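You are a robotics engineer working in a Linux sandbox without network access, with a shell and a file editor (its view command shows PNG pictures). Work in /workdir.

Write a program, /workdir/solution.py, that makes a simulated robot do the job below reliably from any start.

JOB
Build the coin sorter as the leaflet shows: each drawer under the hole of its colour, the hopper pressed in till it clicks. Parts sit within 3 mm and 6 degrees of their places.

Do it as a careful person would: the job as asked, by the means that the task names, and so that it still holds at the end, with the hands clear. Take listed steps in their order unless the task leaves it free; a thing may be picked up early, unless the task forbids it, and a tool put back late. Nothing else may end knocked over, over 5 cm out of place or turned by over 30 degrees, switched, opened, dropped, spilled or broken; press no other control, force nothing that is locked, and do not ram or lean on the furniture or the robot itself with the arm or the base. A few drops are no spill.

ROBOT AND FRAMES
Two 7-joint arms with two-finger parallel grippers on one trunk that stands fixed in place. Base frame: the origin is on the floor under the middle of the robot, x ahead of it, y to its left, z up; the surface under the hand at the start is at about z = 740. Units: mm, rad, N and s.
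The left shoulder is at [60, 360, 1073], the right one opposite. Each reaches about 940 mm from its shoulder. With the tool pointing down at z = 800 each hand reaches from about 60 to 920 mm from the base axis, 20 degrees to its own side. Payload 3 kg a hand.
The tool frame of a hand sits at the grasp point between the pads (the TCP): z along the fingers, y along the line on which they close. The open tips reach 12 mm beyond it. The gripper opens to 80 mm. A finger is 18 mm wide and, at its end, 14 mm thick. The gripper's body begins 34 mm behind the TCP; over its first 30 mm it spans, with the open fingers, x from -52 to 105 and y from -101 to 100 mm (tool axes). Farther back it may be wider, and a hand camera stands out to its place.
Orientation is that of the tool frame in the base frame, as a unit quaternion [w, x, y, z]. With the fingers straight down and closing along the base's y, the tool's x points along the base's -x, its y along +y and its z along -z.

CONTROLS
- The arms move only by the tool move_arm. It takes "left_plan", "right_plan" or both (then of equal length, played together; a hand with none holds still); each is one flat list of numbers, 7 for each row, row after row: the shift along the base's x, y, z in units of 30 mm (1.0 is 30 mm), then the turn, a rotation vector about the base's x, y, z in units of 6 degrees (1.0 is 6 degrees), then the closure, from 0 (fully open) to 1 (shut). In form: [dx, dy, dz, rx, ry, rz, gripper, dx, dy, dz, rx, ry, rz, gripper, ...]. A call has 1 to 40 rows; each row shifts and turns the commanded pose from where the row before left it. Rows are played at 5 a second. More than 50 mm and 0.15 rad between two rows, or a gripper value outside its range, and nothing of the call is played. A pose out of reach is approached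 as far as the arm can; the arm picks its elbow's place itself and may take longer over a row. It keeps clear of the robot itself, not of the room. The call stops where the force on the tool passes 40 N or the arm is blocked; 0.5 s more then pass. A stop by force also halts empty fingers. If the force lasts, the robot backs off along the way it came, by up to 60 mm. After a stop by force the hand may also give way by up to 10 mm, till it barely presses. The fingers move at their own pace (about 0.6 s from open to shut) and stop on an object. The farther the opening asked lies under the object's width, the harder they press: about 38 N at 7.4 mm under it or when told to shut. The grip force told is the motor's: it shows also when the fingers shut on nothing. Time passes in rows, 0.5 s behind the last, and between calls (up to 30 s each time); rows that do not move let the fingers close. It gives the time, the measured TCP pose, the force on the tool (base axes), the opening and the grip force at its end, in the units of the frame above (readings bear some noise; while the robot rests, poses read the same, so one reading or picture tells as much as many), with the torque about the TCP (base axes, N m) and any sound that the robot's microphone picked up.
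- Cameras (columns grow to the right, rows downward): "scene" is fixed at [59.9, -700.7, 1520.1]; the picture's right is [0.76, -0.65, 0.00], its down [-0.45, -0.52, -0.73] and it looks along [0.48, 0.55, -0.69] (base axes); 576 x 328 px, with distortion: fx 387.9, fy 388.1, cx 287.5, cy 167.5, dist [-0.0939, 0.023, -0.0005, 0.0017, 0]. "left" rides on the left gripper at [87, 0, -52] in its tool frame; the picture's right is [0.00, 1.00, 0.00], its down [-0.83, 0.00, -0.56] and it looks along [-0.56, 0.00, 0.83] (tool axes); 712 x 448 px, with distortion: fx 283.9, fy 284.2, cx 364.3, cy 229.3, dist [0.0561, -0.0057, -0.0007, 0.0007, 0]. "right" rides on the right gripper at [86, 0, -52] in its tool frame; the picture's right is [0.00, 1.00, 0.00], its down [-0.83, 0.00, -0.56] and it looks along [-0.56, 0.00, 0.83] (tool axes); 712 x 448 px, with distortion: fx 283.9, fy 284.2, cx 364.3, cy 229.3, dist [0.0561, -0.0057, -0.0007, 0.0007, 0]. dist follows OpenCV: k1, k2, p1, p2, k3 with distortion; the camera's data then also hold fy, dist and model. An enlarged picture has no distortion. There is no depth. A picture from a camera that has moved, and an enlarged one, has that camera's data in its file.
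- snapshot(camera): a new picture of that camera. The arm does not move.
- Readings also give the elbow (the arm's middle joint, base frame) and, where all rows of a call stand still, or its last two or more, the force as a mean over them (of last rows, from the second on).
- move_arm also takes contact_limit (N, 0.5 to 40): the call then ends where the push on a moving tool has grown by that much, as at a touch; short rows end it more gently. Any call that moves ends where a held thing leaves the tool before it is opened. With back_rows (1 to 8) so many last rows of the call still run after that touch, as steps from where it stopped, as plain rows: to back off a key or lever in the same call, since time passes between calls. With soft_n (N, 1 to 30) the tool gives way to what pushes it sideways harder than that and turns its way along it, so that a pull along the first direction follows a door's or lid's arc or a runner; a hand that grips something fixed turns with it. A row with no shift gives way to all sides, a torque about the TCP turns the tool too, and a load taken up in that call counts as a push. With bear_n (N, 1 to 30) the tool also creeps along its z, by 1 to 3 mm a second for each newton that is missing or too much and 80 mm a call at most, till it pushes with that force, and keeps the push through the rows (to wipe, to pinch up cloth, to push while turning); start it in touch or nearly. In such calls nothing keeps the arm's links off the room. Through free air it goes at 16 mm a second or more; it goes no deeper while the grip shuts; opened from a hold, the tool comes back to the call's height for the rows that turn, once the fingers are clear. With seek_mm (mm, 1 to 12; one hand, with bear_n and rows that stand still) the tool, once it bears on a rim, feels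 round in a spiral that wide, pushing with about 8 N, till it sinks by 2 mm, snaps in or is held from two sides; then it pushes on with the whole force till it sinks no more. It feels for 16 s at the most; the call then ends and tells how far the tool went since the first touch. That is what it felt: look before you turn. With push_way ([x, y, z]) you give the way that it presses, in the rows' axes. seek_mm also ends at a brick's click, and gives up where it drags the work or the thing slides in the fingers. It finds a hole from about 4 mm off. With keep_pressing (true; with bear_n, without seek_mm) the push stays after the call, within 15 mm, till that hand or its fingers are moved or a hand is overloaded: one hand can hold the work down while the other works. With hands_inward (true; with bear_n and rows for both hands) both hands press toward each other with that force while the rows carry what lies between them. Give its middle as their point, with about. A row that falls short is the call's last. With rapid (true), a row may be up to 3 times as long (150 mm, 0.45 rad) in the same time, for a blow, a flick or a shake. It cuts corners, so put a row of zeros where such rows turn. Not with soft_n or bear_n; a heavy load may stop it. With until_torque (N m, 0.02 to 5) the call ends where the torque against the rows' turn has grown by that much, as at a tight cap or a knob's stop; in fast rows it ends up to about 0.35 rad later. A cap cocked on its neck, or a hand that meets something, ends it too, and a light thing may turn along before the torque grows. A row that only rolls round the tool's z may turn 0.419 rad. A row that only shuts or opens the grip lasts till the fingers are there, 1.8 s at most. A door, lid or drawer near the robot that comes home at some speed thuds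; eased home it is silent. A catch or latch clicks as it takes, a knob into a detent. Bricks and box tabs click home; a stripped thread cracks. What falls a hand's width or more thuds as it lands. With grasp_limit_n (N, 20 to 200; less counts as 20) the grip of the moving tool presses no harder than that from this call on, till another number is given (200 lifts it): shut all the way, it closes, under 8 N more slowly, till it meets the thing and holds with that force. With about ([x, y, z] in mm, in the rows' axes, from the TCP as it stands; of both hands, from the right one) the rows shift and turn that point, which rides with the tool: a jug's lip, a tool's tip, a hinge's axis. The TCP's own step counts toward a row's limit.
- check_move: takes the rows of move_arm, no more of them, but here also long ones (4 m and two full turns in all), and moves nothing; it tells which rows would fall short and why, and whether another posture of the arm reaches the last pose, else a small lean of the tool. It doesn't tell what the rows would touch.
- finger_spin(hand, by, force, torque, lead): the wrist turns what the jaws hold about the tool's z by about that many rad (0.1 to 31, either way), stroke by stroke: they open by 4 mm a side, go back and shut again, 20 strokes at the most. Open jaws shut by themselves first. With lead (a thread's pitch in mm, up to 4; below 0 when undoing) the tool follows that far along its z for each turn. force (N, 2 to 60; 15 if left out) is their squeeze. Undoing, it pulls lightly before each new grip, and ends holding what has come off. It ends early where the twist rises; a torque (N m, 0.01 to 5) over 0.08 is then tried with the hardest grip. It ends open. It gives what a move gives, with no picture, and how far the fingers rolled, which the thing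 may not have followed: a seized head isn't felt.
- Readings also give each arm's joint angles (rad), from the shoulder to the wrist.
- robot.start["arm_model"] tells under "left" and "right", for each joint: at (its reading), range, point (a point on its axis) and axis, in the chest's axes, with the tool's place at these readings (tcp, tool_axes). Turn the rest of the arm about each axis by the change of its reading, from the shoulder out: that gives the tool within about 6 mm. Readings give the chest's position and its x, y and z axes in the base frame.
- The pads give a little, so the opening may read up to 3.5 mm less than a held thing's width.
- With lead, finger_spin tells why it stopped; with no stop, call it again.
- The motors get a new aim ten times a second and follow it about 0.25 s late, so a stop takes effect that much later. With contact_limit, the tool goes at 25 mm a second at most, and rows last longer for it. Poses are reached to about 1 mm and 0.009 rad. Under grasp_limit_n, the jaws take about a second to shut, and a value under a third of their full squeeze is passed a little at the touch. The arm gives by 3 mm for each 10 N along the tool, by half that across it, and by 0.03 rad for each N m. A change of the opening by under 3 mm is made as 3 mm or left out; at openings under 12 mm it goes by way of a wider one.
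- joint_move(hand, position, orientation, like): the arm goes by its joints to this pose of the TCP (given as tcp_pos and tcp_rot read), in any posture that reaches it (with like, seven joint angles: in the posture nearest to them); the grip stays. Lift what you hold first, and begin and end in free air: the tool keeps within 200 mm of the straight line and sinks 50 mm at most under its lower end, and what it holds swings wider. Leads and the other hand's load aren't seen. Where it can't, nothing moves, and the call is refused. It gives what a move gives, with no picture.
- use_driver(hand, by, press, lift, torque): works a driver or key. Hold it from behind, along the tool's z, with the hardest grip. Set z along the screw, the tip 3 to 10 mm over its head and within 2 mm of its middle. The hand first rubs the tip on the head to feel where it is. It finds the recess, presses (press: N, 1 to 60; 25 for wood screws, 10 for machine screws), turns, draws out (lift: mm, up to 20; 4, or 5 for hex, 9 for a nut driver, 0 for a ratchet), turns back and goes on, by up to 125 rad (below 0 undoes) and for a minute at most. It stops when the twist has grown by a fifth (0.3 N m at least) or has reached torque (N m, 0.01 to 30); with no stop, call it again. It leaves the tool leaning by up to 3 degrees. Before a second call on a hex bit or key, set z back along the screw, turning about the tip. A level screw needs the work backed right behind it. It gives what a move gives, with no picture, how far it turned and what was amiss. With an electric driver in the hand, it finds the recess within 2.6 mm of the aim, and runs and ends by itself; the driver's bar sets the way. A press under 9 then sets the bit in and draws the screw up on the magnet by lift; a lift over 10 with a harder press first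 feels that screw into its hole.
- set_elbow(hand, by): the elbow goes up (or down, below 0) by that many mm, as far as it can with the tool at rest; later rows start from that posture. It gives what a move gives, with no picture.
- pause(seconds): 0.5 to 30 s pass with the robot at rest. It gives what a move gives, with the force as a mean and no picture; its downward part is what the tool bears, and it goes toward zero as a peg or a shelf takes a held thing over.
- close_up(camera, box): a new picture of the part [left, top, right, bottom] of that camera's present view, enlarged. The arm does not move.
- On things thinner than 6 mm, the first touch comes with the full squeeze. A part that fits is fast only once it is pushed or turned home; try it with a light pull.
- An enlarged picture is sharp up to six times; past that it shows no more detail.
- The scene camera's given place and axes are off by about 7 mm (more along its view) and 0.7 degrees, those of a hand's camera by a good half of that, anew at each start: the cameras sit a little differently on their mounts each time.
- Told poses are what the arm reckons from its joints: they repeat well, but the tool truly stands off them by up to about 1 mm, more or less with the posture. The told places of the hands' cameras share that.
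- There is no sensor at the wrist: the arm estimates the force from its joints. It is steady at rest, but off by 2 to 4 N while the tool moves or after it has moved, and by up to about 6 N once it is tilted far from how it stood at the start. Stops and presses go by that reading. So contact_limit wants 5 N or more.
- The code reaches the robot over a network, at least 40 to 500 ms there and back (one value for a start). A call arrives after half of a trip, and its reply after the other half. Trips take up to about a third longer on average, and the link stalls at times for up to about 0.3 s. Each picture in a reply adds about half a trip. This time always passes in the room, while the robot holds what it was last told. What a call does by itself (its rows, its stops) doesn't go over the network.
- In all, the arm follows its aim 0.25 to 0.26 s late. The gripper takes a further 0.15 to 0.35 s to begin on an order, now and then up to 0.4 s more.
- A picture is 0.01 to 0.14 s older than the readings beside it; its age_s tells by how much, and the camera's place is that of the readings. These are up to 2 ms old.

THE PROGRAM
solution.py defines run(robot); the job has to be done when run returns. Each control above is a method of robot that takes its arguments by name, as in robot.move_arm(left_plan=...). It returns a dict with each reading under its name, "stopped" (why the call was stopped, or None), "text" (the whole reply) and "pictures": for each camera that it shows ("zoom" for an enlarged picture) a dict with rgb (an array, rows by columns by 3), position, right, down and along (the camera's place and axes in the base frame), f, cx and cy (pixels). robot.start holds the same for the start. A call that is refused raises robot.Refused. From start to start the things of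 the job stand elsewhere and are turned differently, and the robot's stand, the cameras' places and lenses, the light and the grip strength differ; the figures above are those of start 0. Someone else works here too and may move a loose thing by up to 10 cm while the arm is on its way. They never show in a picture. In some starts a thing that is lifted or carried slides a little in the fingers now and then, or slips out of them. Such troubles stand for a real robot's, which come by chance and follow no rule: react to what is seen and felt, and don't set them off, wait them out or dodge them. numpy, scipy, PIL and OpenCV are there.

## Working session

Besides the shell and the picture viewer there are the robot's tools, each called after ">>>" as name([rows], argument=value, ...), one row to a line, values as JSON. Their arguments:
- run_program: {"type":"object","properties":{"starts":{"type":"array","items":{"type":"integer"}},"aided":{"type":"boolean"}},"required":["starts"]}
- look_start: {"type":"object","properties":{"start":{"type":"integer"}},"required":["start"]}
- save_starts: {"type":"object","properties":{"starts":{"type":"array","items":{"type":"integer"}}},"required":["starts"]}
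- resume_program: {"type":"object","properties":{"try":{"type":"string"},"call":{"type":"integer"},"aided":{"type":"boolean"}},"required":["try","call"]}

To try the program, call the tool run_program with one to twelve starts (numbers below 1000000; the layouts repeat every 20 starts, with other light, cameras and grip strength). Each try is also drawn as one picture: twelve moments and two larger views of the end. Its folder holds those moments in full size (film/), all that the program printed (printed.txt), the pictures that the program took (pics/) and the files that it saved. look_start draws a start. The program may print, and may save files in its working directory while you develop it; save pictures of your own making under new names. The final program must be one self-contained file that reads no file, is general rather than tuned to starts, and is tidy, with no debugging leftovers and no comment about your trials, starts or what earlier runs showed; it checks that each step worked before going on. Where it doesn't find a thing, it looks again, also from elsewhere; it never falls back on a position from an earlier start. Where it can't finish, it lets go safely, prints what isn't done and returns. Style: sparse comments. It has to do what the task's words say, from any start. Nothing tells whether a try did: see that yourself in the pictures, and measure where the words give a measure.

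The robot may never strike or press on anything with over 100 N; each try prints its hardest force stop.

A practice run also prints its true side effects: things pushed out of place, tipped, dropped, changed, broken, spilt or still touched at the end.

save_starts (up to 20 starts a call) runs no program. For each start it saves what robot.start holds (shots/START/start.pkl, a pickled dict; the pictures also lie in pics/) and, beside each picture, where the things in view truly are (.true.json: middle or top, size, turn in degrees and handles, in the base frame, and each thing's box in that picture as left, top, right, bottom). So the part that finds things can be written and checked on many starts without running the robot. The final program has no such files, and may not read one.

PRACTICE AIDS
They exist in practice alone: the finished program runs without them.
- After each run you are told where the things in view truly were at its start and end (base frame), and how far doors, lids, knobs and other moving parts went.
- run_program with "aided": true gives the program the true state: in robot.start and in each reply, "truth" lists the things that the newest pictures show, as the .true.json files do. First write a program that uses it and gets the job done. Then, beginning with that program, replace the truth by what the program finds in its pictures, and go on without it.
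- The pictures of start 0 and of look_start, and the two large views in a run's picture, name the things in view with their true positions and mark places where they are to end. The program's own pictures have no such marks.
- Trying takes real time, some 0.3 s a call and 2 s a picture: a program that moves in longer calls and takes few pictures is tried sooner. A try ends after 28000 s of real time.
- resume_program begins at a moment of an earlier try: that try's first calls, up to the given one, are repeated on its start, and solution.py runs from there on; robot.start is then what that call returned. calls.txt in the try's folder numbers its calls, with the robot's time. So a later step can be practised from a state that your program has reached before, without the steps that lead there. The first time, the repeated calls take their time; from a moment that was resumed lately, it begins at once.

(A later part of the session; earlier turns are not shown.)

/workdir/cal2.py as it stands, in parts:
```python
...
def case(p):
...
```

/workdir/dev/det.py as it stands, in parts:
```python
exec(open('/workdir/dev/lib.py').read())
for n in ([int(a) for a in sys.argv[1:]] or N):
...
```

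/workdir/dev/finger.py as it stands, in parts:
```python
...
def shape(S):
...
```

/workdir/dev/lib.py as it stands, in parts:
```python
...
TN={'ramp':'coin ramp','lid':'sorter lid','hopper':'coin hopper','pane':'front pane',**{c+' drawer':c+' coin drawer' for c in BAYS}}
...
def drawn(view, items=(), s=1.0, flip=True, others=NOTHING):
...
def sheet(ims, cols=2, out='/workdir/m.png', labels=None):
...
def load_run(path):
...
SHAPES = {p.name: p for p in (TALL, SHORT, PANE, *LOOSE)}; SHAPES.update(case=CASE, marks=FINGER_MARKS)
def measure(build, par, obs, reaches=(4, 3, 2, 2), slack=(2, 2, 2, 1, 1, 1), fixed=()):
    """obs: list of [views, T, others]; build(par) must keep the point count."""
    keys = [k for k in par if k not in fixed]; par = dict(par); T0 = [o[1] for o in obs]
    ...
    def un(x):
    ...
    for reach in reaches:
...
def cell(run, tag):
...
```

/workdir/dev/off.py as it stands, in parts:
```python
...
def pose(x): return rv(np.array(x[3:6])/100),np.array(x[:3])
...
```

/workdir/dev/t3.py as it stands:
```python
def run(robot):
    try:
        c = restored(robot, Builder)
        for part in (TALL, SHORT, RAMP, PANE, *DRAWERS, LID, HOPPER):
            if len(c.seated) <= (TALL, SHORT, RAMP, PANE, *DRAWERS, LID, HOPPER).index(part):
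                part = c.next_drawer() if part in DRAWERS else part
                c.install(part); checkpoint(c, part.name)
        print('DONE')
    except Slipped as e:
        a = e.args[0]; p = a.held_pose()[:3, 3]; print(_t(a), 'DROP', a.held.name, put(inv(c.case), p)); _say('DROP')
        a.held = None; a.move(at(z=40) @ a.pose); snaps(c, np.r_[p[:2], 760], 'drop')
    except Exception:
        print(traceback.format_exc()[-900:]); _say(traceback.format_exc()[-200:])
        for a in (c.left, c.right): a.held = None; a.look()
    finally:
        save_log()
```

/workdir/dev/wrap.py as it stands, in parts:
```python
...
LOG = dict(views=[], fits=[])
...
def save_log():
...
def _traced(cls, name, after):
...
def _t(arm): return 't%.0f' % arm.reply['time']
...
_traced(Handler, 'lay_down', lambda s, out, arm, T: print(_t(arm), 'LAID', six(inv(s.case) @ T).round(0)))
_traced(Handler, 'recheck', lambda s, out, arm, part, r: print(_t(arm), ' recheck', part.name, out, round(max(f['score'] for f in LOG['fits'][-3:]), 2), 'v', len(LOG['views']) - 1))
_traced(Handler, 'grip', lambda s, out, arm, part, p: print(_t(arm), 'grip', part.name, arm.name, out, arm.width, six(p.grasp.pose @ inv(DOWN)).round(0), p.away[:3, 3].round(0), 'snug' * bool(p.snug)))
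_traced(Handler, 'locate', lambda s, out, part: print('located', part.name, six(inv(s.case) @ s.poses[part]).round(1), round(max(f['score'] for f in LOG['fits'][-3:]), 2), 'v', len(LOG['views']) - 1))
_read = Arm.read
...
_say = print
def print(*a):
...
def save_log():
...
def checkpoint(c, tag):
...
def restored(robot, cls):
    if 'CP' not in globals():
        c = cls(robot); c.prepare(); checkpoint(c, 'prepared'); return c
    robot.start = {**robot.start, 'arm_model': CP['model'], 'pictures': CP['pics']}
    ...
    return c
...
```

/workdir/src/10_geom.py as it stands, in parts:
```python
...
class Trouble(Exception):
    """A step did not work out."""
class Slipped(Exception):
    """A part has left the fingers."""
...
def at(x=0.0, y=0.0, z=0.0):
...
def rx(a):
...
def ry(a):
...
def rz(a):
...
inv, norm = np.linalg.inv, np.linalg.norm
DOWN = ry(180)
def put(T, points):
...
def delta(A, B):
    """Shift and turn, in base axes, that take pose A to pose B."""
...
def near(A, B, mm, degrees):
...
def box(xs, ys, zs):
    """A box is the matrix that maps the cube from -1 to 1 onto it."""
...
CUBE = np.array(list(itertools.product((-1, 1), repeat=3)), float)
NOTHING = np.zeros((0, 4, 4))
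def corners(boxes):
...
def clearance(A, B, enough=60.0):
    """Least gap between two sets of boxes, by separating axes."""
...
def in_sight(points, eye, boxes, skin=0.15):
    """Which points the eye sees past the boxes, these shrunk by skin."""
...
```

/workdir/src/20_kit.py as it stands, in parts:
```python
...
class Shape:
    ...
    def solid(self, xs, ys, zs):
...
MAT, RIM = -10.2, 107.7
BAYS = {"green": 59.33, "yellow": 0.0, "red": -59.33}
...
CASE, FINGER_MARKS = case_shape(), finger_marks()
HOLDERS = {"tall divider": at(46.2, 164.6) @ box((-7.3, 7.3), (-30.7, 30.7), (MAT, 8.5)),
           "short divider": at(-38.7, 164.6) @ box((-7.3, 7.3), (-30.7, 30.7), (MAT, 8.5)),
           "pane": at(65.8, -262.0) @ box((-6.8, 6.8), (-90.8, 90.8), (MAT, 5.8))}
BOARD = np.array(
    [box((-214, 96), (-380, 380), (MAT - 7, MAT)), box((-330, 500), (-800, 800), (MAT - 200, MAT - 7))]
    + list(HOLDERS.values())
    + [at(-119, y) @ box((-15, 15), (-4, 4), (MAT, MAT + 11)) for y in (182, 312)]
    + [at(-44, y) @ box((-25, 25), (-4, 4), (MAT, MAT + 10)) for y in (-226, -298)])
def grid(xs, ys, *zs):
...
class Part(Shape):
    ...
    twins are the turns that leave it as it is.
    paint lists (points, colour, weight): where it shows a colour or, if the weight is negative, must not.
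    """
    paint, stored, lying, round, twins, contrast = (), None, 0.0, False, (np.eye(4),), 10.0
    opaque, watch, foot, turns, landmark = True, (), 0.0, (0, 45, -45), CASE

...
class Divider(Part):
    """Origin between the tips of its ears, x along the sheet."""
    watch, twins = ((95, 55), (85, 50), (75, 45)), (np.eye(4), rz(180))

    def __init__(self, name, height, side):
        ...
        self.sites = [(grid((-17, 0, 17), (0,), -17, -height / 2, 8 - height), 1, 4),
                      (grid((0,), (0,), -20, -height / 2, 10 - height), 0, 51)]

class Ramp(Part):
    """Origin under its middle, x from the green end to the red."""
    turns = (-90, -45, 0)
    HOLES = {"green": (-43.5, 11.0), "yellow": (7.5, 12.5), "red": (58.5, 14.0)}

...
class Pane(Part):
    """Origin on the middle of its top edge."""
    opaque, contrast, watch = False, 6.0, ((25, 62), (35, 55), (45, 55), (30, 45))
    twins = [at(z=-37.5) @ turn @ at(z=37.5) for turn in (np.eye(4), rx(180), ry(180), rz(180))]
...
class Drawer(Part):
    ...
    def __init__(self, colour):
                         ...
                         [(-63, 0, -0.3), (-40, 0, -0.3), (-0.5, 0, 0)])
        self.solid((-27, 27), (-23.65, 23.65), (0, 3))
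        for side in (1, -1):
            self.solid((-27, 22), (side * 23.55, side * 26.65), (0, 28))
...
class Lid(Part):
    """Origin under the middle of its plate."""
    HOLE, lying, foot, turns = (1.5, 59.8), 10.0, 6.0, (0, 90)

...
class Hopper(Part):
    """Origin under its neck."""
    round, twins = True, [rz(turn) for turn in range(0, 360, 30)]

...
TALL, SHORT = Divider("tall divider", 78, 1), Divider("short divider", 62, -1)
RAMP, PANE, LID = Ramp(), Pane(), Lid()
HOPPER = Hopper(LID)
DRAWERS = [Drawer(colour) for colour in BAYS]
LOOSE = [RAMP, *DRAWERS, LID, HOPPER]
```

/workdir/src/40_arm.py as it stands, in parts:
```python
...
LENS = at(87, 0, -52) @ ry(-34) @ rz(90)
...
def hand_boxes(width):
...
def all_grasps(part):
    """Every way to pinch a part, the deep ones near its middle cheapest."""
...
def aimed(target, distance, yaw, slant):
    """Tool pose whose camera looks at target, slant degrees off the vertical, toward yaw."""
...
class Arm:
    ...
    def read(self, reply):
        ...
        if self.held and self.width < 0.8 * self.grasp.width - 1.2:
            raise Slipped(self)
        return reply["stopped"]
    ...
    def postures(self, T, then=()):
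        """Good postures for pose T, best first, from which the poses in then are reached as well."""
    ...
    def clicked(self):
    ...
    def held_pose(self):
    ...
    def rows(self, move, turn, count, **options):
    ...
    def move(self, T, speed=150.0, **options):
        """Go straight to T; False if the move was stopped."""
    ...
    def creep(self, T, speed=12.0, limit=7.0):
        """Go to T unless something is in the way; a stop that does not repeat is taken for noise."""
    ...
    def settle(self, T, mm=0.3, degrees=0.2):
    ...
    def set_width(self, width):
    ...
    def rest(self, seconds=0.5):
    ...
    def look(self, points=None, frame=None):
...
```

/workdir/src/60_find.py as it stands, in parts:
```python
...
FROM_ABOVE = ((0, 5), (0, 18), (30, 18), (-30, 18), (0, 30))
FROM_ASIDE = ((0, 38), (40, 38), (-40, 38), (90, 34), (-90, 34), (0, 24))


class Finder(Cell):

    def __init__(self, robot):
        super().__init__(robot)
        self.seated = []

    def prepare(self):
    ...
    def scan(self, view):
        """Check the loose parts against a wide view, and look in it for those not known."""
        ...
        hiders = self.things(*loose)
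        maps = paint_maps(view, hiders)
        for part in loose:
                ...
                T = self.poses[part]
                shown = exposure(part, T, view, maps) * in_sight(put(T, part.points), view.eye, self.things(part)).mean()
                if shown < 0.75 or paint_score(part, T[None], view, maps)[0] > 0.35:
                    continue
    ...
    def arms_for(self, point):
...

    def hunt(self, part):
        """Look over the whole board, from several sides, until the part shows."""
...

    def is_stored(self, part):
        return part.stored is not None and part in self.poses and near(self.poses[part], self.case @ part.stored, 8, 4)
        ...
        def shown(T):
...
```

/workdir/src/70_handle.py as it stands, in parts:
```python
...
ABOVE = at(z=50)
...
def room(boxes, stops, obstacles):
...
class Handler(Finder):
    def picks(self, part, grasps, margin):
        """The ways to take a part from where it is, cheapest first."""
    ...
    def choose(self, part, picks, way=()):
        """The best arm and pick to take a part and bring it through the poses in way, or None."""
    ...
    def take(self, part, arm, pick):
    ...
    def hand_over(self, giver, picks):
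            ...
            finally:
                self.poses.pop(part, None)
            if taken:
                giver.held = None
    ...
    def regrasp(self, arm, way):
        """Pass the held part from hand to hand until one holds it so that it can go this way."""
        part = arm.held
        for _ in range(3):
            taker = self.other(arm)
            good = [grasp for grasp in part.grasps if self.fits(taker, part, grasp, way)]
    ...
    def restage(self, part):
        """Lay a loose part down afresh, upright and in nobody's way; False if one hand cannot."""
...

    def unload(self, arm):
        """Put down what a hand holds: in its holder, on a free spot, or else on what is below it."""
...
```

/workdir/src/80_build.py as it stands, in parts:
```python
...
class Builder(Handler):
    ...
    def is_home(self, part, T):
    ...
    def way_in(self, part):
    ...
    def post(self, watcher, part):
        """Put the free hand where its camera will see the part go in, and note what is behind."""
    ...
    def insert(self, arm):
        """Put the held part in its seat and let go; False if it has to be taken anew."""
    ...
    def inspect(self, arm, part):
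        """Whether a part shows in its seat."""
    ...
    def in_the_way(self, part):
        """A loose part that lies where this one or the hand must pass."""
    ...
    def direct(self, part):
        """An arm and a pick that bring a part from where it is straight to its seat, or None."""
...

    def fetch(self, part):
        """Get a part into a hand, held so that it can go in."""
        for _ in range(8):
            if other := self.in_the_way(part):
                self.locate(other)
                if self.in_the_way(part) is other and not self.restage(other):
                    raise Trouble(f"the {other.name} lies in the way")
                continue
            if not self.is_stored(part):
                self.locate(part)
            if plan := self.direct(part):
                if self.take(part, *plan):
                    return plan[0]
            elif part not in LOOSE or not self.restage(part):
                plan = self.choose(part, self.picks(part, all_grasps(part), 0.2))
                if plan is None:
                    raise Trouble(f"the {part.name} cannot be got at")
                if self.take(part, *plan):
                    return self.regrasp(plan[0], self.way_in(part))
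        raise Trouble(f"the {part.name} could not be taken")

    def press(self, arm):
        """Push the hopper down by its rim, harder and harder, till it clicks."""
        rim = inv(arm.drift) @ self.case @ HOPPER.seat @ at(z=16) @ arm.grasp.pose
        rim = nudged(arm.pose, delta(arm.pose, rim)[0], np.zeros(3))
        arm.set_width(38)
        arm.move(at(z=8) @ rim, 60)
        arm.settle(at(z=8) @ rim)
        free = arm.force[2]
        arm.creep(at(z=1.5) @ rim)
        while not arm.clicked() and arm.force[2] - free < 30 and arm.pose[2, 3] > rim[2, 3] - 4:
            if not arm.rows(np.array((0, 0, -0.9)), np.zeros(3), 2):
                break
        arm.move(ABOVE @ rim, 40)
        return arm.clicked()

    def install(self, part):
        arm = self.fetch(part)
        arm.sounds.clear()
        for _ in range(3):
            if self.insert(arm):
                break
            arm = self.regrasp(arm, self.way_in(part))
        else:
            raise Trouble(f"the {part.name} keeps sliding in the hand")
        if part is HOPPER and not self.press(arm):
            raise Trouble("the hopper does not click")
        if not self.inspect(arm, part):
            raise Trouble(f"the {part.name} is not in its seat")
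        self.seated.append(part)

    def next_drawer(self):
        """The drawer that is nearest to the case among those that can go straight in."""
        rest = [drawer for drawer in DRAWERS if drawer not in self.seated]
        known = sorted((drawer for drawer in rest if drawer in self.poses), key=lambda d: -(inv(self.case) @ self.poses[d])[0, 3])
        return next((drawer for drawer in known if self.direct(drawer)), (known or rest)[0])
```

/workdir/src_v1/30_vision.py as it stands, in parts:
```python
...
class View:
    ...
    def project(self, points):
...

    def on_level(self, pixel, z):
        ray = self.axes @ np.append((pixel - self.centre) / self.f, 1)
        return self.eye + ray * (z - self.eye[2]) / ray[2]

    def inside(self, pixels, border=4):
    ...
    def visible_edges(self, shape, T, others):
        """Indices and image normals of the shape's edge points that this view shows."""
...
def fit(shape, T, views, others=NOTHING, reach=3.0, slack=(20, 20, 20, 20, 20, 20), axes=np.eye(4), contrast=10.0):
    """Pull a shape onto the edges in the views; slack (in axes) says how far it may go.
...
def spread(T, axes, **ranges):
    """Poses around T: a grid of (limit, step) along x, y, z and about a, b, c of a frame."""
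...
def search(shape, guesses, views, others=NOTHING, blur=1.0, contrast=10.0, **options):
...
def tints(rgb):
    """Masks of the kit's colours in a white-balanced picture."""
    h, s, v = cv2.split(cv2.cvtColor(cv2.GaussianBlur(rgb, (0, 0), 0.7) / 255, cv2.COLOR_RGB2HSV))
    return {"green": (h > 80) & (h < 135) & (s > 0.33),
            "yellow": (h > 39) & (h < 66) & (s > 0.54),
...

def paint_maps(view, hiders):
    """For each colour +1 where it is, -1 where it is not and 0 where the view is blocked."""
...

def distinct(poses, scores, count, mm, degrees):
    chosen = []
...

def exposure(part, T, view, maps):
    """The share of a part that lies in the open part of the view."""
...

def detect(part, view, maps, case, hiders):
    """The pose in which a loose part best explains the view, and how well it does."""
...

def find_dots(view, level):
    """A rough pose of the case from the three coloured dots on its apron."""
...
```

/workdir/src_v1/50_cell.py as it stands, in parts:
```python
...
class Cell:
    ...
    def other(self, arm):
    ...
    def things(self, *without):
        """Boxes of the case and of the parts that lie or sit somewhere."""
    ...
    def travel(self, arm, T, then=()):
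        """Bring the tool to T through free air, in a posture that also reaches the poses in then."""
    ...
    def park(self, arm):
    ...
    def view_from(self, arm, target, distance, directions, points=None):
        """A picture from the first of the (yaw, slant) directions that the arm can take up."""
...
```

View /workdir/m.png

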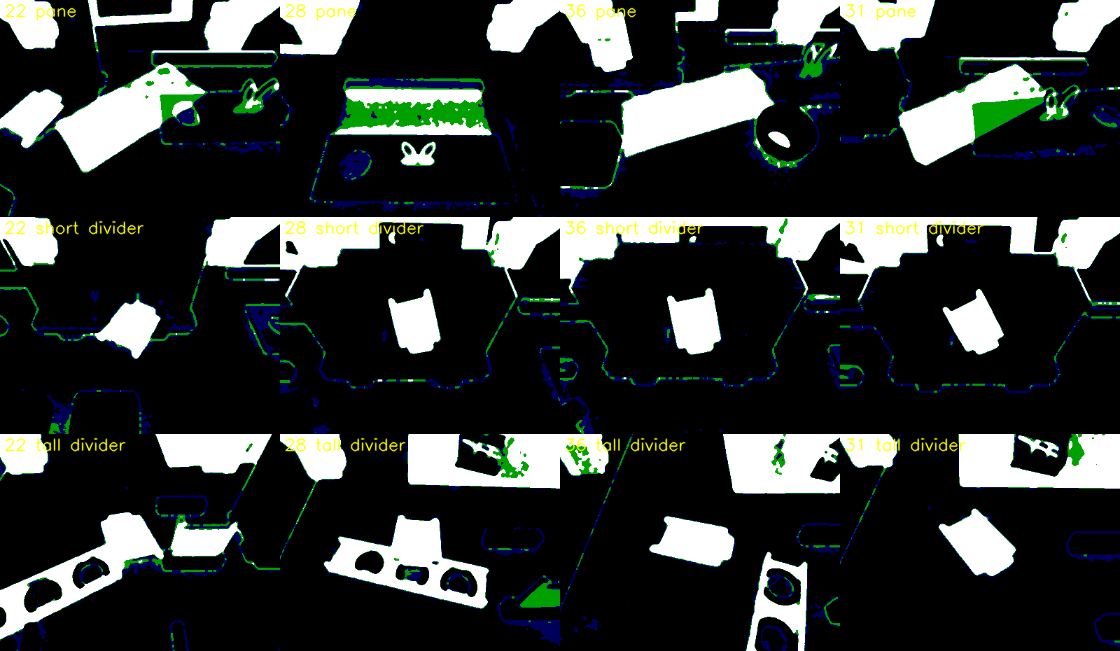

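```bash
cd /workdir && python3 - <<'E'
def sub(f, a, b, n=1):
    s = open(f).read(); assert s.count(a) >= 1, (f, a); open(f, 'w').write(s.replace(a, b) if n == 0 else s.replace(a, b, n))
K, Vv, F = 'src/20_kit.py', 'src/30_vision.py', 'src/60_find.py'
sub(Vv, '''    def on_level(self, pixel, z):
        ray = self.axes @ np.append((pixel - self.centre) / self.f, 1)
        return self.eye + ray * (z - self.eye[2]) / ray[2]
''', '''    def on_level(self, pixels, z):
        rays = (pixels - self.centre) / self.f @ self.axes[:, :2].T + self.axes[:, 2]
        return self.eye + rays * (z - self.eye[2]) / np.minimum(rays[..., 2:], -1e-3)

    def covered(self, boxes):
        mask = np.zeros(self.rgb.shape[:2], np.uint8)
        for b in boxes:
            pixels, depth = self.project(put(b, CUBE))
            if depth.min() > 5:
                cv2.fillConvexPoly(mask, cv2.convexHull(pixels.round().astype(np.int32)), 1)
        return cv2.dilate(mask, None) > 0

    def under(self, image, points, poses):
        """The image's values at the points of a shape, for each of many poses."""
        pixels = self.project(points @ poses[:, :3, :3].swapaxes(1, 2) + poses[:, None, :3, 3])[0]
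        pixels = pixels.round().astype(int).clip(0, self.size - 1)
        return image[pixels[..., 1], pixels[..., 0]]
''')
sub(Vv, '''    """Masks of the kit's colours in a white-balanced picture."""
    h, s, v = cv2.split(cv2.cvtColor(cv2.GaussianBlur(rgb, (0, 0), 0.7) / 255, cv2.COLOR_RGB2HSV))
    return {"green"''', '''    """Masks of the kit's colours in a white-balanced picture; pale is paler than usual for its hue."""
    h, s, v = cv2.split(cv2.cvtColor(cv2.GaussianBlur(rgb, (0, 0), 0.7) / 255, cv2.COLOR_RGB2HSV))
    usual = np.full_like(s, 0.3)
    for low, high in ((10, 60), (120, 185), (195, 240)):
        ground = (h > low) & (h < high)
        usual[ground] = np.median(np.r_[s[ground & (s > 0.2)], 0.3])
    return {"pale": cv2.medianBlur(s / usual, 5) < 0.74,
            "green"''')
s = open(Vv).read()
a, b = s.index("def paint_maps("), s.index("def distinct(")
s = s[:a] + '''def paint_maps(view, blocked):
    """For each colour +1 where it is, -1 where it is not and 0 where the view is blocked."""
    free = np.float32(~(blocked | view.covered(view.hands)))
    free[[0, -1]] = free[:, [0, -1]] = 0
    maps = {colour: cv2.GaussianBlur(mask * np.float32(2) - 1, (0, 0), 1.0) * free
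            for colour, mask in tints(view.rgb).items()}
    return {**maps, "free": free}


def paint_score(part, poses, view, maps):
    score = sum(weight * view.under(maps[colour], points, poses).mean(1) for points, colour, weight in part.paint)
    return score / sum(abs(weight) for _, _, weight in part.paint)


''' + s[b:]
a, b = s.index("def exposure("), s.index("def detect(")
s = s[:a] + s[b:]
a = s.index("def find_dots(")
s = s[:a] + '''def silhouettes(part, views, maps, places, count=8):
    """Poses of any tilt, near the places, whose outline best covers the part's colour in all views."""
    rng = np.random.default_rng(0)
    volumes = np.abs(np.linalg.det(part.boxes))
    picked = part.boxes[rng.choice(len(volumes), 160, p=volumes / volumes.sum())]
    points = (picked[:, :3, :3] @ rng.uniform(-1, 1, (160, 3, 1)))[..., 0] + picked[:, :3, 3]
    middle, breadth = points.mean(0), inv(np.cov(points.T))
    breadth /= np.linalg.eigvalsh(breadth).max()

    def merit(poses):
        total = 0
        for view, image in zip(views, maps):
            sight = ((view.eye - poses[:, None, :3, 3]) @ poses[:, :3, :3])[:, 0]
            area = np.sqrt(((sight @ breadth) * sight).sum(1)) / norm(sight, axis=1)
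            total = total + area * view.under(image, points - middle, poses).mean(1)
        lowest = (poses[:, 2, :3] @ (points - middle).T).min(1) + poses[:, 2, 3]
        return total / len(views) - (places[:, 2].min() - 4 - lowest).clip(0) / 50

    plenty = sum(view.under(cv2.blur(image, (21, 21)), places, np.eye(4)[None])[0] for view, image in zip(views, maps))
    poses = np.tile(np.eye(4), (12000, 1, 1))
    poses[:, :3, 3] = rng.choice(places[np.argsort(-plenty)[:400]], len(poses))
    poses[:, :3, :3] = Rotation.from_quat(rng.normal(size=(len(poses), 4))).as_matrix()
    poses = np.array(distinct(poses, merit(poses), 48, 20, 30))
    for stride in np.geomspace(10, 1, 20):
        tries = np.repeat(poses, 40, 0)
        steps = rng.normal(0, stride, (len(tries), 6)) * (np.arange(len(tries)) % 40 > 0)[:, None]
        tries[:, :3, 3] += 0.7 * steps[:, :3]
        tries[:, :3, :3] = Rotation.from_rotvec(steps[:, 3:], degrees=True).as_matrix() @ tries[:, :3, :3]
        poses = tries[merit(tries).reshape(-1, 40).argmax(1) + 40 * np.arange(len(poses))]
    return [T @ at(*-middle) for T in distinct(poses, merit(poses), count, 6, 10)]


''' + s[a:]
open(Vv, 'w').write(s)
sub(F, "maps = paint_maps(view, hiders)", "maps = paint_maps(view, view.covered(hiders))")
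sub(F, '''                shown = exposure(part, T, view, maps) * in_sight(put(T, part.points), view.eye, self.things(part)).mean()
''', '''                shown = view.under(maps["free"], part.points, T[None])[0] * in_sight(put(T, part.points), view.eye, self.things(part))
''')
sub(F, "if shown < 0.75 or", "if shown.mean() < 0.75 or")
sub(F, "    def is_stored(", '''    def make_out(self, part, views, spot):
        """The pose, however it has fallen, in which a part best explains the views, and how well it does."""
        others, maps = self.things(part), []
        alike = [T @ other.boxes for other, T in self.poses.items() if other is not part and part.colour in other.shows]
        alike = np.vstack([NOTHING, *alike, *[self.case @ CASE.boxes, self.case @ BOARD[2:]] * (part is LID)])
        for view in views:
            ground = view.on_level(np.indices(view.size).T, self.case[2, 3] + MAT)
            behind = (put(inv(self.case), ground)[..., 0] > 115) & ~view.covered(others)
            maps.append(paint_maps(view, behind | view.covered(alike))[part.colour])
        places = grid(range(-160, 161, 8), range(-160, 161, 8), *np.arange(MAT, RIM + 30, 12)) + (*spot[:2], self.case[2, 3])
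        middle, results = at(*np.mean([part.points.min(0), part.points.max(0)], 0)), []
        for guess, flip in itertools.product(silhouettes(part, views, maps, places), (np.eye(4), rx(180), ry(180), rz(180))):
            T, score = fit(part, guess @ middle @ flip @ inv(middle), views, others, 5.0, contrast=part.contrast)
            edges = sum(len(view.visible_edges(part, T, others)[0]) for view in views)
            if clearance(T @ part.boxes, np.vstack([others, self.case @ BOARD[:2]])) > -4:
                results.append((edges * (score - 0.4), T, score))
        return max(results, key=lambda result: result[0], default=(0, None, 0.0))[1:]

    def is_stored(''')
sub(K, '''    paint lists (points''', '''    colour is its own; shows names the colours that it may be taken for.
    paint lists (points''')
sub(K, "    watch, twins = ((95, 55), (85, 50), (75, 45)), (np.eye(4), rz(180))\n", "    colour, shows, twins = \"pale\", (\"pale\", \"grey\"), (np.eye(4), rz(180))\n    watch = ((95, 55), (85, 50), (75, 45))\n")
sub(K, "    turns = (-90, -45, 0)\n", "    colour, shows, turns = \"grey\", (\"pale\", *BAYS), (-90, -45, 0)\n")
sub(K, "    opaque, contrast, watch = False, 6.0, ((25", "    colour, shows = \"pale\", (\"pale\", \"grey\")\n    opaque, contrast, watch = False, 6.0, ((25")
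sub(K, "        self.solid((-27, 27), (-23.65, 23.65), (0, 3))\n", "        self.colour = colour\n        self.solid((-27, 27), (-23.65, 23.65), (0, 3))\n")
sub(K, "    HOLE, lying, foot, turns = (1.5, 59.8), 10.0, 6.0, (0, 90)", "    HOLE, colour, lying, foot, turns = (1.5, 59.8), \"card\", 10.0, 6.0, (0, 90)")
sub(K, "    round, twins = True,", "    colour, round, twins = \"orange\", True,")
sub(K, "    opaque, watch, foot, turns, landmark = True, (), 0.0", "    opaque, shows, watch, foot, turns, landmark = True, (), (), 0.0")
E
cat > dev/mo.py <<'E'
exec(open('/workdir/dev/lib.py').read())
import re
TN.update({'tall divider':'tall divider','short divider':'short divider'})
c=cell('024_start6','prepared'); ims=[];lab=[]
for s in (22,28,36,31):
    log,V=load_run(f'runs/026_start{s}'); found={}
    for name in sys.argv[1:]:
        S=[x for x in log['snaps'] if x['tag']==name]
        if not S: continue
        part=SHAPES[name]; c.case=S[0]['case']; c.poses={**{SHAPES[k]:T for k,T in S[0]['poses'].items() if k!=name}, **found}
        tr=[t for t in S[0]['truth'] if t['name']==TN[name]][0]; views=[V[x['view']] for x in S]
        t=time.time(); T,sc=c.make_out(part,views,np.array(tr['centre'])+(30,-40,0))
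        if T is None: print(s,name,'none'); continue
        found[part]=T
        P=corners(T@part.boxes); mid=put(T,(corners(part.boxes).min(0)+corners(part.boxes).max(0))/2)
        print(s,name,len(views),round(sc,2),(mid-tr['centre']).round(1),'tilt',round(np.degrees(np.arccos(T[2,2]))),tr['tilt'],'t',round(time.time()-t,1))
        ims.append(drawn(views[1],[(part,T)],others=c.things(part))[110:340,206:506]); lab.append(f'{s} {name}')
sheet(ims,len(sys.argv)-1 if len(sys.argv)>4 else 6,labels=lab)
E
python3 dev/mo.py 'tall divider' 'short divider' pane ramp 'green drawer' hopper lid
```

```text
22 tall divider 3 0.91 [ 0.6 -0.2  0.2] tilt 82 82 t 4.4
22 short divider 3 0.88 [-0.9 -0.3 -0. ] tilt 90 90 t 4.1
22 pane 3 0.9 [-1.   0.2  0.4] tilt 91 91 t 3.1
22 ramp 3 0.32 [130.   92.6 154.4] tilt 82 2 t 3.4
22 green drawer 3 0.94 [-0.7  0.4  0.2] tilt 0 0 t 4.9
22 hopper 3 1.0 [-0.5 -0.  -0.6] tilt 0 0 t 3.4
22 lid 3 0.94 [-1.4 -0.1  2.9] tilt 1 0 t 4.5
28 tall divider 3 0.78 [0.3 0.7 2.4] tilt 105 102 t 3.9
28 short divider 3 0.89 [-0.2 -0.2 -0.1] tilt 51 51 t 3.6
28 pane 3 0.89 [-1.1  0.3 -0.1] tilt 92 90 t 2.9
28 green drawer 3 0.89 [-0.9 -0.4 -0.7] tilt 1 0 t 4.5
28 hopper 3 1.0 [-0.8  0.4 -0.6] tilt 0 0 t 3.2
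28 lid none
36 tall divider 3 0.97 [-0.7  0.4 -0.5] tilt 90 90 t 3.1
36 short divider 3 0.88 [ 0.4 -0.   1.4] tilt 51 51 t 3.6
36 pane 3 0.86 [-0.4  0.2  0.4] tilt 90 90 t 2.8
36 ramp 3 0.98 [ 143.7 -161.1   59.7] tilt 71 5 t 3.1
36 green drawer 3 0.93 [0.6 0.  0.1] tilt 0 0 t 4.4
36 hopper 3 1.0 [-0.1 -0.8 -0.4] tilt 0 0 t 3.1
36 lid 3 0.81 [-0.4  0.3  3.7] tilt 1 0 t 4.2
31 tall divider 3 0.89 [ 0.3 -0.8 -0.2] tilt 90 90 t 2.9
31 short divider 3 0.82 [-0.4 -0.2 -0.3] tilt 49 49 t 3.4
31 pane 3 0.91 [-0.1 -0.7  0.5] tilt 88 92 t 2.7
31 ramp 3 0.4 [170.7 126.  112.9] tilt 93 9 t 2.9
31 green drawer 3 0.93 [ 0.3 -0.9 -0.2] tilt 0 0 t 4.4
31 hopper 3 1.0 [-0.2  0.1 -0.1] tilt 0 0 t 3.3
31 lid 3 0.91 [-0.4 -0.6  2.9] tilt 4 4 t 4.5
```

```bash
cd /workdir && python3 - <<'E'
def sub(f, a, b, n=1):
    s = open(f).read(); assert s.count(a) >= 1, (f, a); open(f, 'w').write(s.replace(a, b) if n == 0 else s.replace(a, b, n))
K, Vv, F, H, B, C = ['src/%s.py' % n for n in ('20_kit', '30_vision', '60_find', '70_handle', '80_build', '50_cell')]
sub(K, '''    colour is its own; shows names the colours that it may be taken for.
''', '')
sub(K, '''    colour, shows, twins = "pale", ("pale", "grey"), (np.eye(4), rz(180))
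    watch = ((95, 55), (85, 50), (75, 45))
''', '''    watch, twins = ((95, 55), (85, 50), (75, 45)), (np.eye(4), rz(180))
''')
sub(K, '''    colour, shows, turns = "grey", ("pale", *BAYS), (-90, -45, 0)''', '''    turns = (-90, -45, 0)''')
sub(K, '''    colour, shows = "pale", ("pale", "grey")\n''', '')
sub(K, "    opaque, shows, watch, foot, turns, landmark = True, (), (), 0.0", "    colour, opaque, watch, foot, turns, landmark = \"pale\", True, (), 0.0")
sub(K, "(grid((0,), (0,), -20, -height / 2, 10 - height), 0, 51)]", "(grid((0,), (0,), *np.linspace(-18, 9 - height, 5)), 0, 51), ([(0, 0, -height - 5)], 0, 29.8)]")
sub(Vv, '''        lowest = (poses[:, 2, :3] @ (points - middle).T).min(1) + poses[:, 2, 3]
        return total / len(views) - (places[:, 2].min() - 4 - lowest).clip(0) / 50
''', '''        lowest = (poses[:, 2, :3] @ (points - middle).T).min(1) + poses[:, 2, 3]
        return total / len(views) - np.abs(lowest - lowest.clip(places[:, 2].min() - 7, places[:, 2].max())) / 50
''')
s = open(F).read()
a, b = s.index("    def hunt("), s.index("    def is_stored(")
s = s[:a] + '''    def measure(self, part):
        """Measure a part that lies upright on the mat, from two sides; False if it is not there."""
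        T = self.poses[part]
        middle = put(T, part.points.mean(0))
        arm = self.free_camera(middle)
        self.scan(self.view_from(arm, middle, 250, FROM_ABOVE))
        if part not in self.poses or not near(T, self.poses[part], 25, 180):
            return False
        T = self.poses[part]
        around = corners(T @ part.boxes)
        views = [arm.look(around), self.view_from(arm, middle, 230, FROM_ASIDE, around)]
        guesses = spread(T, T @ at(z=15), x=(3, 1.5), y=(3, 1.5), z=(12, 4), a=(12, 6), b=(12, 6))
        self.poses[part], score = search(part, guesses, views, self.obstacles(part), 2.0, slack=(10,) * 6)
        if score < 0.7:
            self.lose(part, T)
        return part in self.poses

    def make_out(self, part, views, spot):
        """The pose, however it has fallen, in which a part best explains the views, and how well it does."""
        others, board, maps = self.things(part), self.case @ BOARD, []
        alike = [T @ other.boxes for other, T in self.poses.items() if other is not part and other.colour == part.colour]
        alike = np.vstack([self.case @ CASE.boxes, board[2:]] if part is LID else [NOTHING, *alike])
        for view in views:
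            ground = view.on_level(np.indices(view.size).T, self.case[2, 3] + MAT)
            behind = (put(inv(self.case), ground)[..., 0] > 115) & ~view.covered(others)
            maps.append(paint_maps(view, behind | view.covered(alike))[part.colour])
        places = grid(range(-160, 161, 8), range(-160, 161, 8), *np.arange(MAT, RIM + 30, 12)) + (*spot[:2], self.case[2, 3])
        middle, results = at(*np.mean([part.points.min(0), part.points.max(0)], 0)), []
        for guess, flip in itertools.product(silhouettes(part, views, maps, places), (np.eye(4), rx(180), ry(180), rz(180))):
            T, score = fit(part, guess @ middle @ flip @ inv(middle), views, others, 5.0, contrast=part.contrast)
            edges = sum(len(view.visible_edges(part, T, others)[0]) for view in views)
            sunk = clearance(T @ part.boxes, np.vstack([self.case @ CASE.boxes[1:], board[:2]])) < -4
            if not sunk and clearance(T @ part.boxes, np.vstack([others, board])) < 12 and edges > 0.4 * len(part.points):
                results.append((edges * (score - 0.4), T, score))
        return max(results, key=lambda result: result[0], default=(0, None, 0.0))[1:]

    def trace(self, part, spot):
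        """Look from three sides for a part that lies any way up near a spot; True if it was found."""
        for _ in range(3):
            arm, views, others = self.free_camera(spot), [], self.things(part, PANE)
            around = spot + 30 * CUBE * (1, 1, 0.3)
            hidden = {way: round(1 - in_sight(around, (aimed(spot, 270, *way) @ LENS)[:3, 3], others).mean() - 0.1) for way in ALL_ROUND}
            for way in sorted(ALL_ROUND, key=hidden.get):
                with suppress(Trouble):
                    views += [self.view_from(arm, spot, 270, [way], spot + 95 * CUBE)] if len(views) < 3 else []
            T, score = self.make_out(part, views, spot) if len(views) > 1 else (None, 0.0)
            if score < 0.5:
                break
            spot, aim = put(T, part.points.mean(0)), spot
            if score > 0.66 and norm(spot - aim) < 70:
                self.poses[part] = T
                return True
        return False

    def hunt(self, part):
        """Look over the whole board, from several sides, until the part shows."""
        spots = put(self.case, grid((-110, 20), (0, -250, 250), 0))
        for directions, spot in itertools.product((FROM_ABOVE, FROM_ASIDE), spots) if part in LOOSE else ():
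            with suppress(Trouble):
                self.scan(self.view_from(self.free_camera(spot), spot, 320, directions))
            if part in self.poses:
                return
        if not any(self.trace(part, spot) for spot in spots):
            raise Trouble(f"the {part.name} is not in sight")

    def lose(self, part, T):
        """The part is no longer where it was; it is first looked for below pose T."""
        self.poses.pop(part, None)
        self.lost[part] = put(T, part.points.mean(0))
        self.lost[part][2] = min(self.lost[part][2], self.case[2, 3] + (RIM if LID in self.seated else 25))

    def locate(self, part):
        for _ in range(5):
            T = self.poses.get(part)
            if part in LOOSE and T is not None and T[2, 2] > 0.85 and T[2, 3] < self.case[2, 3] + 15:
                if self.measure(part):
                    return
                continue
            spot = self.lost.pop(part, None) if T is None else put(T, part.points.mean(0))
            if spot is not None and self.trace(part, spot) or self.is_stored(part):
                return
            self.poses.pop(part, None)
            self.hunt(part)
        raise Trouble(f"the {part.name} could not be measured")

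''' + s[b:]
s = s.replace("        self.seated = []\n", "        self.seated, self.lost = [], {}\n")
s = s.replace("    def measure(", '''    def free_camera(self, point):
        """The arm that looks at a point, with the other one out of the way."""
        arm = self.arms_for(point)[0]
        self.park(self.other(arm))
        return arm

    def measure(''')
s = s.replace("\n\nclass Finder", "\nALL_ROUND = ((0, 8), (30, 38), (-30, 38), (0, 42), (80, 30), (-80, 30), (0, 24))\n\n\nclass Finder", 1).replace("(0, 24))\n\nALL_ROUND", "(0, 24))\nALL_ROUND")
open(F, 'w').write(s)

sub(H, "    def unload(", '''    def drags(self, part):
        """Tool poses and shifts by which shut fingertips can draw a part onto open mat, best first."""
        T, obstacles, hand, options = self.poses[part], self.obstacles(part), hand_boxes(0), []
        upright = np.vstack([self.things(part), self.case @ BOARD[2:]])
        middle, least = put(T, part.points.mean(0)), min(clearance(T @ part.boxes, obstacles), 0) - 2
        shifts = [at(*self.case[:3, :3] @ put(rz(turn), (length, 0, 0))) for turn in range(0, 360, 30) for length in (45, 85)]
        shifts = [shift for shift in shifts if room(part.boxes, [T, shift @ T], obstacles) > least
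                  and np.abs(put(inv(self.case @ BOARD[0]), put(shift, middle))[:2]).max() < 0.85]
        shifts.sort(key=lambda shift: -sum(clearance(np.array([at(*p) @ box(*[(-1, 1)] * 3)]), upright, 70)
                                           for p in corners(shift @ T @ part.boxes[:1])))
        points = put(T, np.vstack([points for points, _, _ in part.sites]))
        for rank, shift in enumerate(shifts[:3]):
            for point, yaw, tilt in itertools.product(points, range(0, 360, 30), (0, 30, 45, 56)):
                tool = at(*point) @ at(z=2) @ rz(yaw) @ ry(tilt) @ DOWN @ at(9 * (tilt > 0), 0, -12)
                if clearance(tool @ hand, obstacles, 3) > 2 and room(hand, [at(z=40) @ tool, tool, shift @ tool], obstacles) > 2:
                    aside = norm(np.cross(point - middle, shift[:3, 3])) / norm(shift[:3, 3])
                    options.append((8 * rank + aside + norm(point - middle) / 4 + tilt / 10 + abs(yaw - 180) / 60, tool, shift))
        return [option[1:] for option in sorted(options, key=lambda option: option[0])]

    def rake(self, part):
        """Draw a part out of a corner where it cannot be gripped."""
        for tool, shift in self.drags(part)[:20]:
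            for arm in self.arms_for(tool[:3, 3]):
                if arm.postures(at(z=40) @ tool, [tool, shift @ tool]):
                    self.park(self.other(arm))
                    arm.set_width(0)
                    self.travel(arm, at(z=40) @ tool, [tool, shift @ tool])
                    arm.creep(at(z=-4) @ tool, 20, 5.0)
                    arm.rows(shift[:3, 3], np.zeros(3), 22, bear_n=5, push_way=[0, 0, -1])
                    arm.move(ABOVE @ arm.pose, 60)
                    return self.lose(part, shift @ self.poses[part])
        raise Trouble(f"the {part.name} cannot be got at")

    def unload(''')
s = open(B).read()
a, b = s.index("    def fetch("), s.index("    def press(")
s = s[:a] + '''    def fetch(self, part):
        """The arm that holds a part so that it can go in; None if the part is found in its seat."""
        for attempt in range(10):
            if other := self.in_the_way(part):
                self.locate(other)
                if self.in_the_way(part) is other and not self.restage(other):
                    self.rake(other)
                continue
            if attempt > 1 or not self.is_stored(part):
                self.locate(part)
            if self.is_home(part, self.poses[part]):
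                return None
            if plan := self.direct(part):
                if self.take(part, *plan):
                    return plan[0]
            elif part not in LOOSE or not self.restage(part):
                plan = self.choose(part, self.picks(part, all_grasps(part), 0.2))
                if plan is None:
                    self.rake(part)
                elif self.take(part, *plan):
                    return self.regrasp(plan[0], self.way_in(part))
        raise Trouble(f"the {part.name} could not be taken")

''' + s[b:]
a, b = s.index("    def press("), s.index("    def next_drawer(")
s = s[:a] + '''    def press(self, arm):
        """Push the hopper down by its rim, harder and harder, till it clicks."""
        rim = inv(arm.drift) @ self.case @ HOPPER.seat @ at(z=16) @ HOPPER.grasps[0].pose
        rim = min((rim, rim @ rz(180)), key=lambda T: norm(delta(arm.pose, T)[1]))
        arm.set_width(38)
        self.travel(arm, at(z=12) @ rim)
        arm.settle(at(z=8) @ rim)
        free = arm.force[2]
        arm.creep(at(z=1.5) @ rim)
        while not arm.clicked() and arm.force[2] - free < 30 and arm.pose[2, 3] > rim[2, 3] - 4:
            if not arm.rows(np.array((0, 0, -0.9)), np.zeros(3), 2):
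                break
        arm.move(ABOVE @ rim, 40)
        return arm.clicked()

    def mount(self, part):
        arm = self.fetch(part)
        for _ in range(3):
            if arm is None or self.insert(arm):
                break
            arm = self.regrasp(arm, self.way_in(part))
        else:
            raise Trouble(f"the {part.name} keeps sliding in the hand")
        arm = arm or self.left
        if part is HOPPER and not self.press(arm):
            raise Trouble("the hopper does not click")
        if not self.inspect(arm, part):
            raise Trouble(f"the {part.name} is not in its seat")

    def empty_hands(self):
        for arm in (self.left, self.right):
            if arm.held:
                try:
                    arm.rest()
                    self.unload(arm)
                except Slipped:
                    self.lose(arm.held, arm.held_pose())
                    arm.held = None
                    arm.move(at(z=40) @ arm.pose, 60)

    def install(self, part):
        """Put one part in, beginning anew after each mishap."""
        for _ in range(7):
            try:
                self.mount(part)
                return self.seated.append(part)
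            except (Trouble, Slipped) as mishap:
                reason = str(mishap)
                self.empty_hands()
        raise Trouble(reason)

''' + s[b:]
s = s.replace("        self.poses.pop(part, None)\n        return False", "        self.lose(part, seat)\n        return False")
s = s.replace("        part = arm.held\n        watch = self.post(", "        part = arm.held\n        arm.sounds.clear()\n        watch = self.post(")
open(B, 'w').write(s)
sub('src/40_arm.py', "raise Slipped(self)", "raise Slipped(f\"the {self.held.name} slipped out of the hand\")")
w = open('dev/wrap.py').read()
w = w.replace("_traced(Handler, 'locate'", "_traced(Finder, 'locate'").replace("_traced(Handler, 'recheck'", "_traced(Finder, 'recheck'")
w += '''_traced(Finder, 'make_out', lambda s, out, part, views, spot: (print('  make_out', part.name, None if out[0] is None else (put(inv(s.case) @ out[0], part.points.mean(0)).round(0), (inv(s.case) @ out[0])[:3, 2].round(2)), round(out[1], 2), 'v', [v.number for v in views]), LOG.setdefault('outs', []).append(dict(name=part.name, T=out[0], views=[v.number for v in views], spot=spot, case=s.case, poses={p.name: T for p, T in s.poses.items()}, seated=[p.name for p in s.seated]))))
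_traced(Handler, 'rake', lambda s, out, part: print('RAKED', part.name))
_mount = Builder.mount
def _dev_mount(self, part):
    try: return _mount(self, part)
    except (Trouble, Slipped) as e:
        print(_t(self.left), 'MISHAP', e, 'v', len(LOG['views']) - 1); raise
Builder.mount = _dev_mount
INJECT = {}
_rows = Arm.rows
def _dev_rows(self, move, turn, count, **options):
    name = self.held and self.held.name
    if name in INJECT and norm(move) > 8 and self.grip == 1:
        INJECT[name] -= norm(move)
        if INJECT[name] < 0:
            f = 1 + INJECT.pop(name) / norm(move)
            _rows(self, move * f, turn * f, int(count * f) + 1, **options)
            print(_t(self), 'INJECTED drop', name, put(inv(CELL.case) @ self.held_pose(), self.held.points.mean(0)).round(0))
            self.set_width(self.width + 8); self.set_width(0)
    return _rows(self, move, turn, count, **options)
Arm.rows = _dev_rows
'''
open('dev/wrap.py', 'w').write(w)
open('dev/t3.py', 'w').write('''def run(robot):
    global CELL
    rng = np.random.default_rng(int(robot.start['pictures']['scene']['rgb'].sum()))
    order = (TALL, SHORT, RAMP, PANE, *DRAWERS, LID, HOPPER)
    INJECT.clear(); INJECT.update({name: rng.uniform(*span) for name, span in globals().get('DROPS', {}).items()})
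    try:
        c = CELL = restored(robot, Builder)
        for part in order[len(c.seated):globals().get('UPTO', 9)]:
            part = c.next_drawer() if part in DRAWERS else part
            c.install(part); checkpoint(c, part.name)
        print('DONE')
    except Exception:
        print(traceback.format_exc()[-900:]); _say(traceback.format_exc()[-200:])
        for a in (c.left, c.right): a.held = None; a.look()
    finally:
        save_log()
''')
E
sed -i 's/DROP|HANDOVER/INJECTED|MISHAP|RAKED|make_out|HANDOVER/' sm
python3 dev/mo.py ramp lid pane 'tall divider' | cut -c1-60 | paste - -; cat > /tmp/cfg.py <<'E'
DROPS = {'tall divider': (60, 150)}; UPTO = 1
E
./mk /tmp/cfg.py dev/t3.py
```

```text
22 ramp 3 0.63 [-7.2 12.   0.5] tilt 2 2 t 4.9	22 lid 3 0.95 [-1.4  0.2  3.2] tilt 1 0 t 4.2
22 pane 3 0.89 [-1.   0.2  0.4] tilt 89 91 t 3.8	22 tall divider 3 0.91 [ 0.6 -0.2  0.2] tilt 82 82 t 3.9
28 lid 3 0.86 [-1.4  0.4  3. ] tilt 6 5 t 3.9	28 pane 3 0.8 [-0.7  0.3 -1.4] tilt 94 90 t 3.1
28 tall divider 3 0.79 [0.  0.5 0.6] tilt 102 102 t 3.6	36 ramp 3 0.93 [-0.4  0.3 -0.6] tilt 5 5 t 4.7
36 lid 3 0.86 [-0.3  0.2  3.6] tilt 1 0 t 4.2	36 pane 3 0.86 [-0.4  0.2  0.4] tilt 90 90 t 2.9
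36 tall divider 3 0.97 [-0.7  0.4 -0.5] tilt 90 90 t 3.0	31 ramp 3 0.95 [-0.2  0.1 -0.6] tilt 10 9 t 4.6
31 lid 3 0.92 [-0.4 -0.6  2.9] tilt 4 4 t 3.2	31 pane 3 0.91 [-0.1 -0.7  0.5] tilt 92 92 t 2.7
31 tall divider 3 0.89 [ 0.3 -0.8 -0.2] tilt 90 90 t 2.4	
```

>>> run_program(starts=[42,49,53])

```text
start 42: the program ran to its end; ended at 196 s after 128 calls; force stops 0; side effects: none; picture: runs/027_start42/film.png
truly, at the start (base frame, mm): tall divider middle [693.0, 116.0, 792.0], turned -90.0 degrees; short divider middle [608.0, 116.0, 784.0], turned -90.0 degrees; coin ramp middle [567.0, 277.0, 754.0], turned -61.0 degrees; front pane middle [713.0, -311.0, 786.0], turned -90.0 degrees; yellow coin drawer middle [484.0, 31.0, 761.0], turned -90.0 degrees; red coin drawer middle [484.0, -49.0, 761.0], turned -90.0 degrees; green coin drawer middle [444.0, -176.0, 761.0], turned 58.0 degrees; sorter lid middle [603.0, -311.0, 782.0], turned -90.0 degrees; coin hopper middle [464.0, -275.0, 762.0], turned -5.0 degrees; sorter case middle [647.0, -49.0, 806.0], turned -90.0 degrees; sorter kit board middle [588.0, -49.0, 753.0], turned -90.0 degrees
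truly, at the end (base frame, mm): tall divider middle [660.0, -20.0, 791.0], turned 0.0 degrees; short divider middle [608.0, 116.0, 784.0], turned -90.0 degrees; coin ramp middle [567.0, 277.0, 754.0], turned -61.0 degrees; front pane middle [713.0, -311.0, 786.0], turned -90.0 degrees; yellow coin drawer middle [485.0, 31.0, 761.0], turned -90.0 degrees; red coin drawer middle [485.0, -49.0, 761.0], turned -90.0 degrees; green coin drawer middle [444.0, -176.0, 761.0], turned 58.0 degrees; sorter lid middle [604.0, -311.0, 782.0], turned -90.0 degrees; coin hopper middle [464.0, -275.0, 762.0], turned -5.0 degrees; sorter case middle [647.0, -49.0, 806.0], turned -90.0 degrees; sorter kit board middle [588.0, -49.0, 753.0], turned -90.0 degrees; sorter leaflet middle [923.0, -84.0, 873.0], turned -84.0 degrees

start 49: the program ran to its end; ended at 241 s after 165 calls; force stops 0; side effects: none; picture: runs/027_start49/film.png
truly, at the start (base frame, mm): tall divider middle [593.0, 116.0, 792.0], turned -90.0 degrees; short divider middle [508.0, 116.0, 784.0], turned -90.0 degrees; coin ramp middle [448.0, 248.0, 759.0], turned 5.0 degrees; front pane middle [613.0, -311.0, 786.0], turned -90.0 degrees; yellow coin drawer middle [413.0, 76.0, 761.0], turned -74.0 degrees; red coin drawer middle [417.0, -27.0, 761.0], turned 176.0 degrees; green coin drawer middle [371.0, -141.0, 761.0], turned 74.0 degrees; sorter lid middle [520.0, -289.0, 782.0], turned 89.0 degrees; coin hopper middle [390.0, -246.0, 762.0], turned -119.0 degrees; sorter case middle [547.0, -49.0, 806.0], turned -90.0 degrees; sorter kit board middle [488.0, -49.0, 753.0], turned -90.0 degrees; sorter leaflet middle [827.0, -67.0, 873.0], turned -81.0 degrees
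truly, at the end (base frame, mm): tall divider middle [563.0, -19.0, 791.0], turned 180.0 degrees; short divider middle [513.0, 116.0, 784.0], turned -90.0 degrees; coin ramp middle [453.0, 248.0, 759.0], turned 5.0 degrees; front pane middle [614.0, -312.0, 786.0], turned -90.0 degrees; yellow coin drawer middle [417.0, 76.0, 761.0], turned -74.0 degrees; red coin drawer middle [420.0, -26.0, 761.0], turned 175.0 degrees; green coin drawer middle [374.0, -140.0, 761.0], turned 74.0 degrees; sorter lid middle [521.0, -289.0, 782.0], turned 88.0 degrees; coin hopper middle [392.0, -245.0, 762.0], turned -120.0 degrees; sorter case middle [550.0, -49.0, 806.0], turned -90.0 degrees; sorter kit board middle [492.0, -49.0, 753.0], turned -90.0 degrees; sorter leaflet middle [827.0, -67.0, 873.0], turned -81.0 degrees

start 53: the program ran to its end; ended at 1355 s after 710 calls; force stops 0; side effects: none; picture: runs/027_start53/film.png
truly, at the start (base frame, mm): tall divider middle [693.0, 16.0, 792.0], turned -90.0 degrees; short divider middle [608.0, 16.0, 784.0], turned -90.0 degrees; coin ramp middle [545.0, 204.0, 760.0], turned -98.0 degrees; front pane middle [713.0, -411.0, 786.0], turned -90.0 degrees; yellow coin drawer middle [491.0, -23.0, 761.0], turned -96.0 degrees; red coin drawer middle [485.0, -149.0, 761.0], turned -90.0 degrees; green coin drawer middle [464.0, -245.0, 761.0], turned -166.0 degrees; sorter lid middle [593.0, -396.0, 782.0], turned 87.0 degrees; coin hopper middle [469.0, -426.0, 762.0], turned -72.0 degrees; sorter kit board middle [588.0, -149.0, 753.0], turned -90.0 degrees; sorter case middle [647.0, -149.0, 806.0], turned -90.0 degrees
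truly, at the end (base frame, mm): tall divider middle [693.0, 2.0, 791.0], turned -90.0 degrees; short divider middle [608.0, 16.0, 784.0], turned -90.0 degrees; coin ramp middle [545.0, 204.0, 760.0], turned -98.0 degrees; front pane middle [713.0, -411.0, 786.0], turned -90.0 degrees; yellow coin drawer middle [491.0, -23.0, 761.0], turned -96.0 degrees; red coin drawer middle [485.0, -149.0, 761.0], turned -90.0 degrees; green coin drawer middle [464.0, -245.0, 761.0], turned -166.0 degrees; sorter lid middle [593.0, -396.0, 782.0], turned 87.0 degrees; coin hopper middle [469.0, -426.0, 762.0], turned -72.0 degrees; sorter case middle [647.0, -149.0, 806.0], turned -90.0 degrees; sorter kit board middle [588.0, -149.0, 753.0], turned -90.0 degrees; sorter leaflet middle [923.0, -106.0, 873.0], turned -84.0 degrees
90, in run
    c.install(part); checkpoint(c, part.name)
    ~~~~~~~~~^^^^^^
  File "solution.py", line 1667, in install
    raise Trouble(reason)
<run_path>.Trouble: the tall divider is not in sight
```

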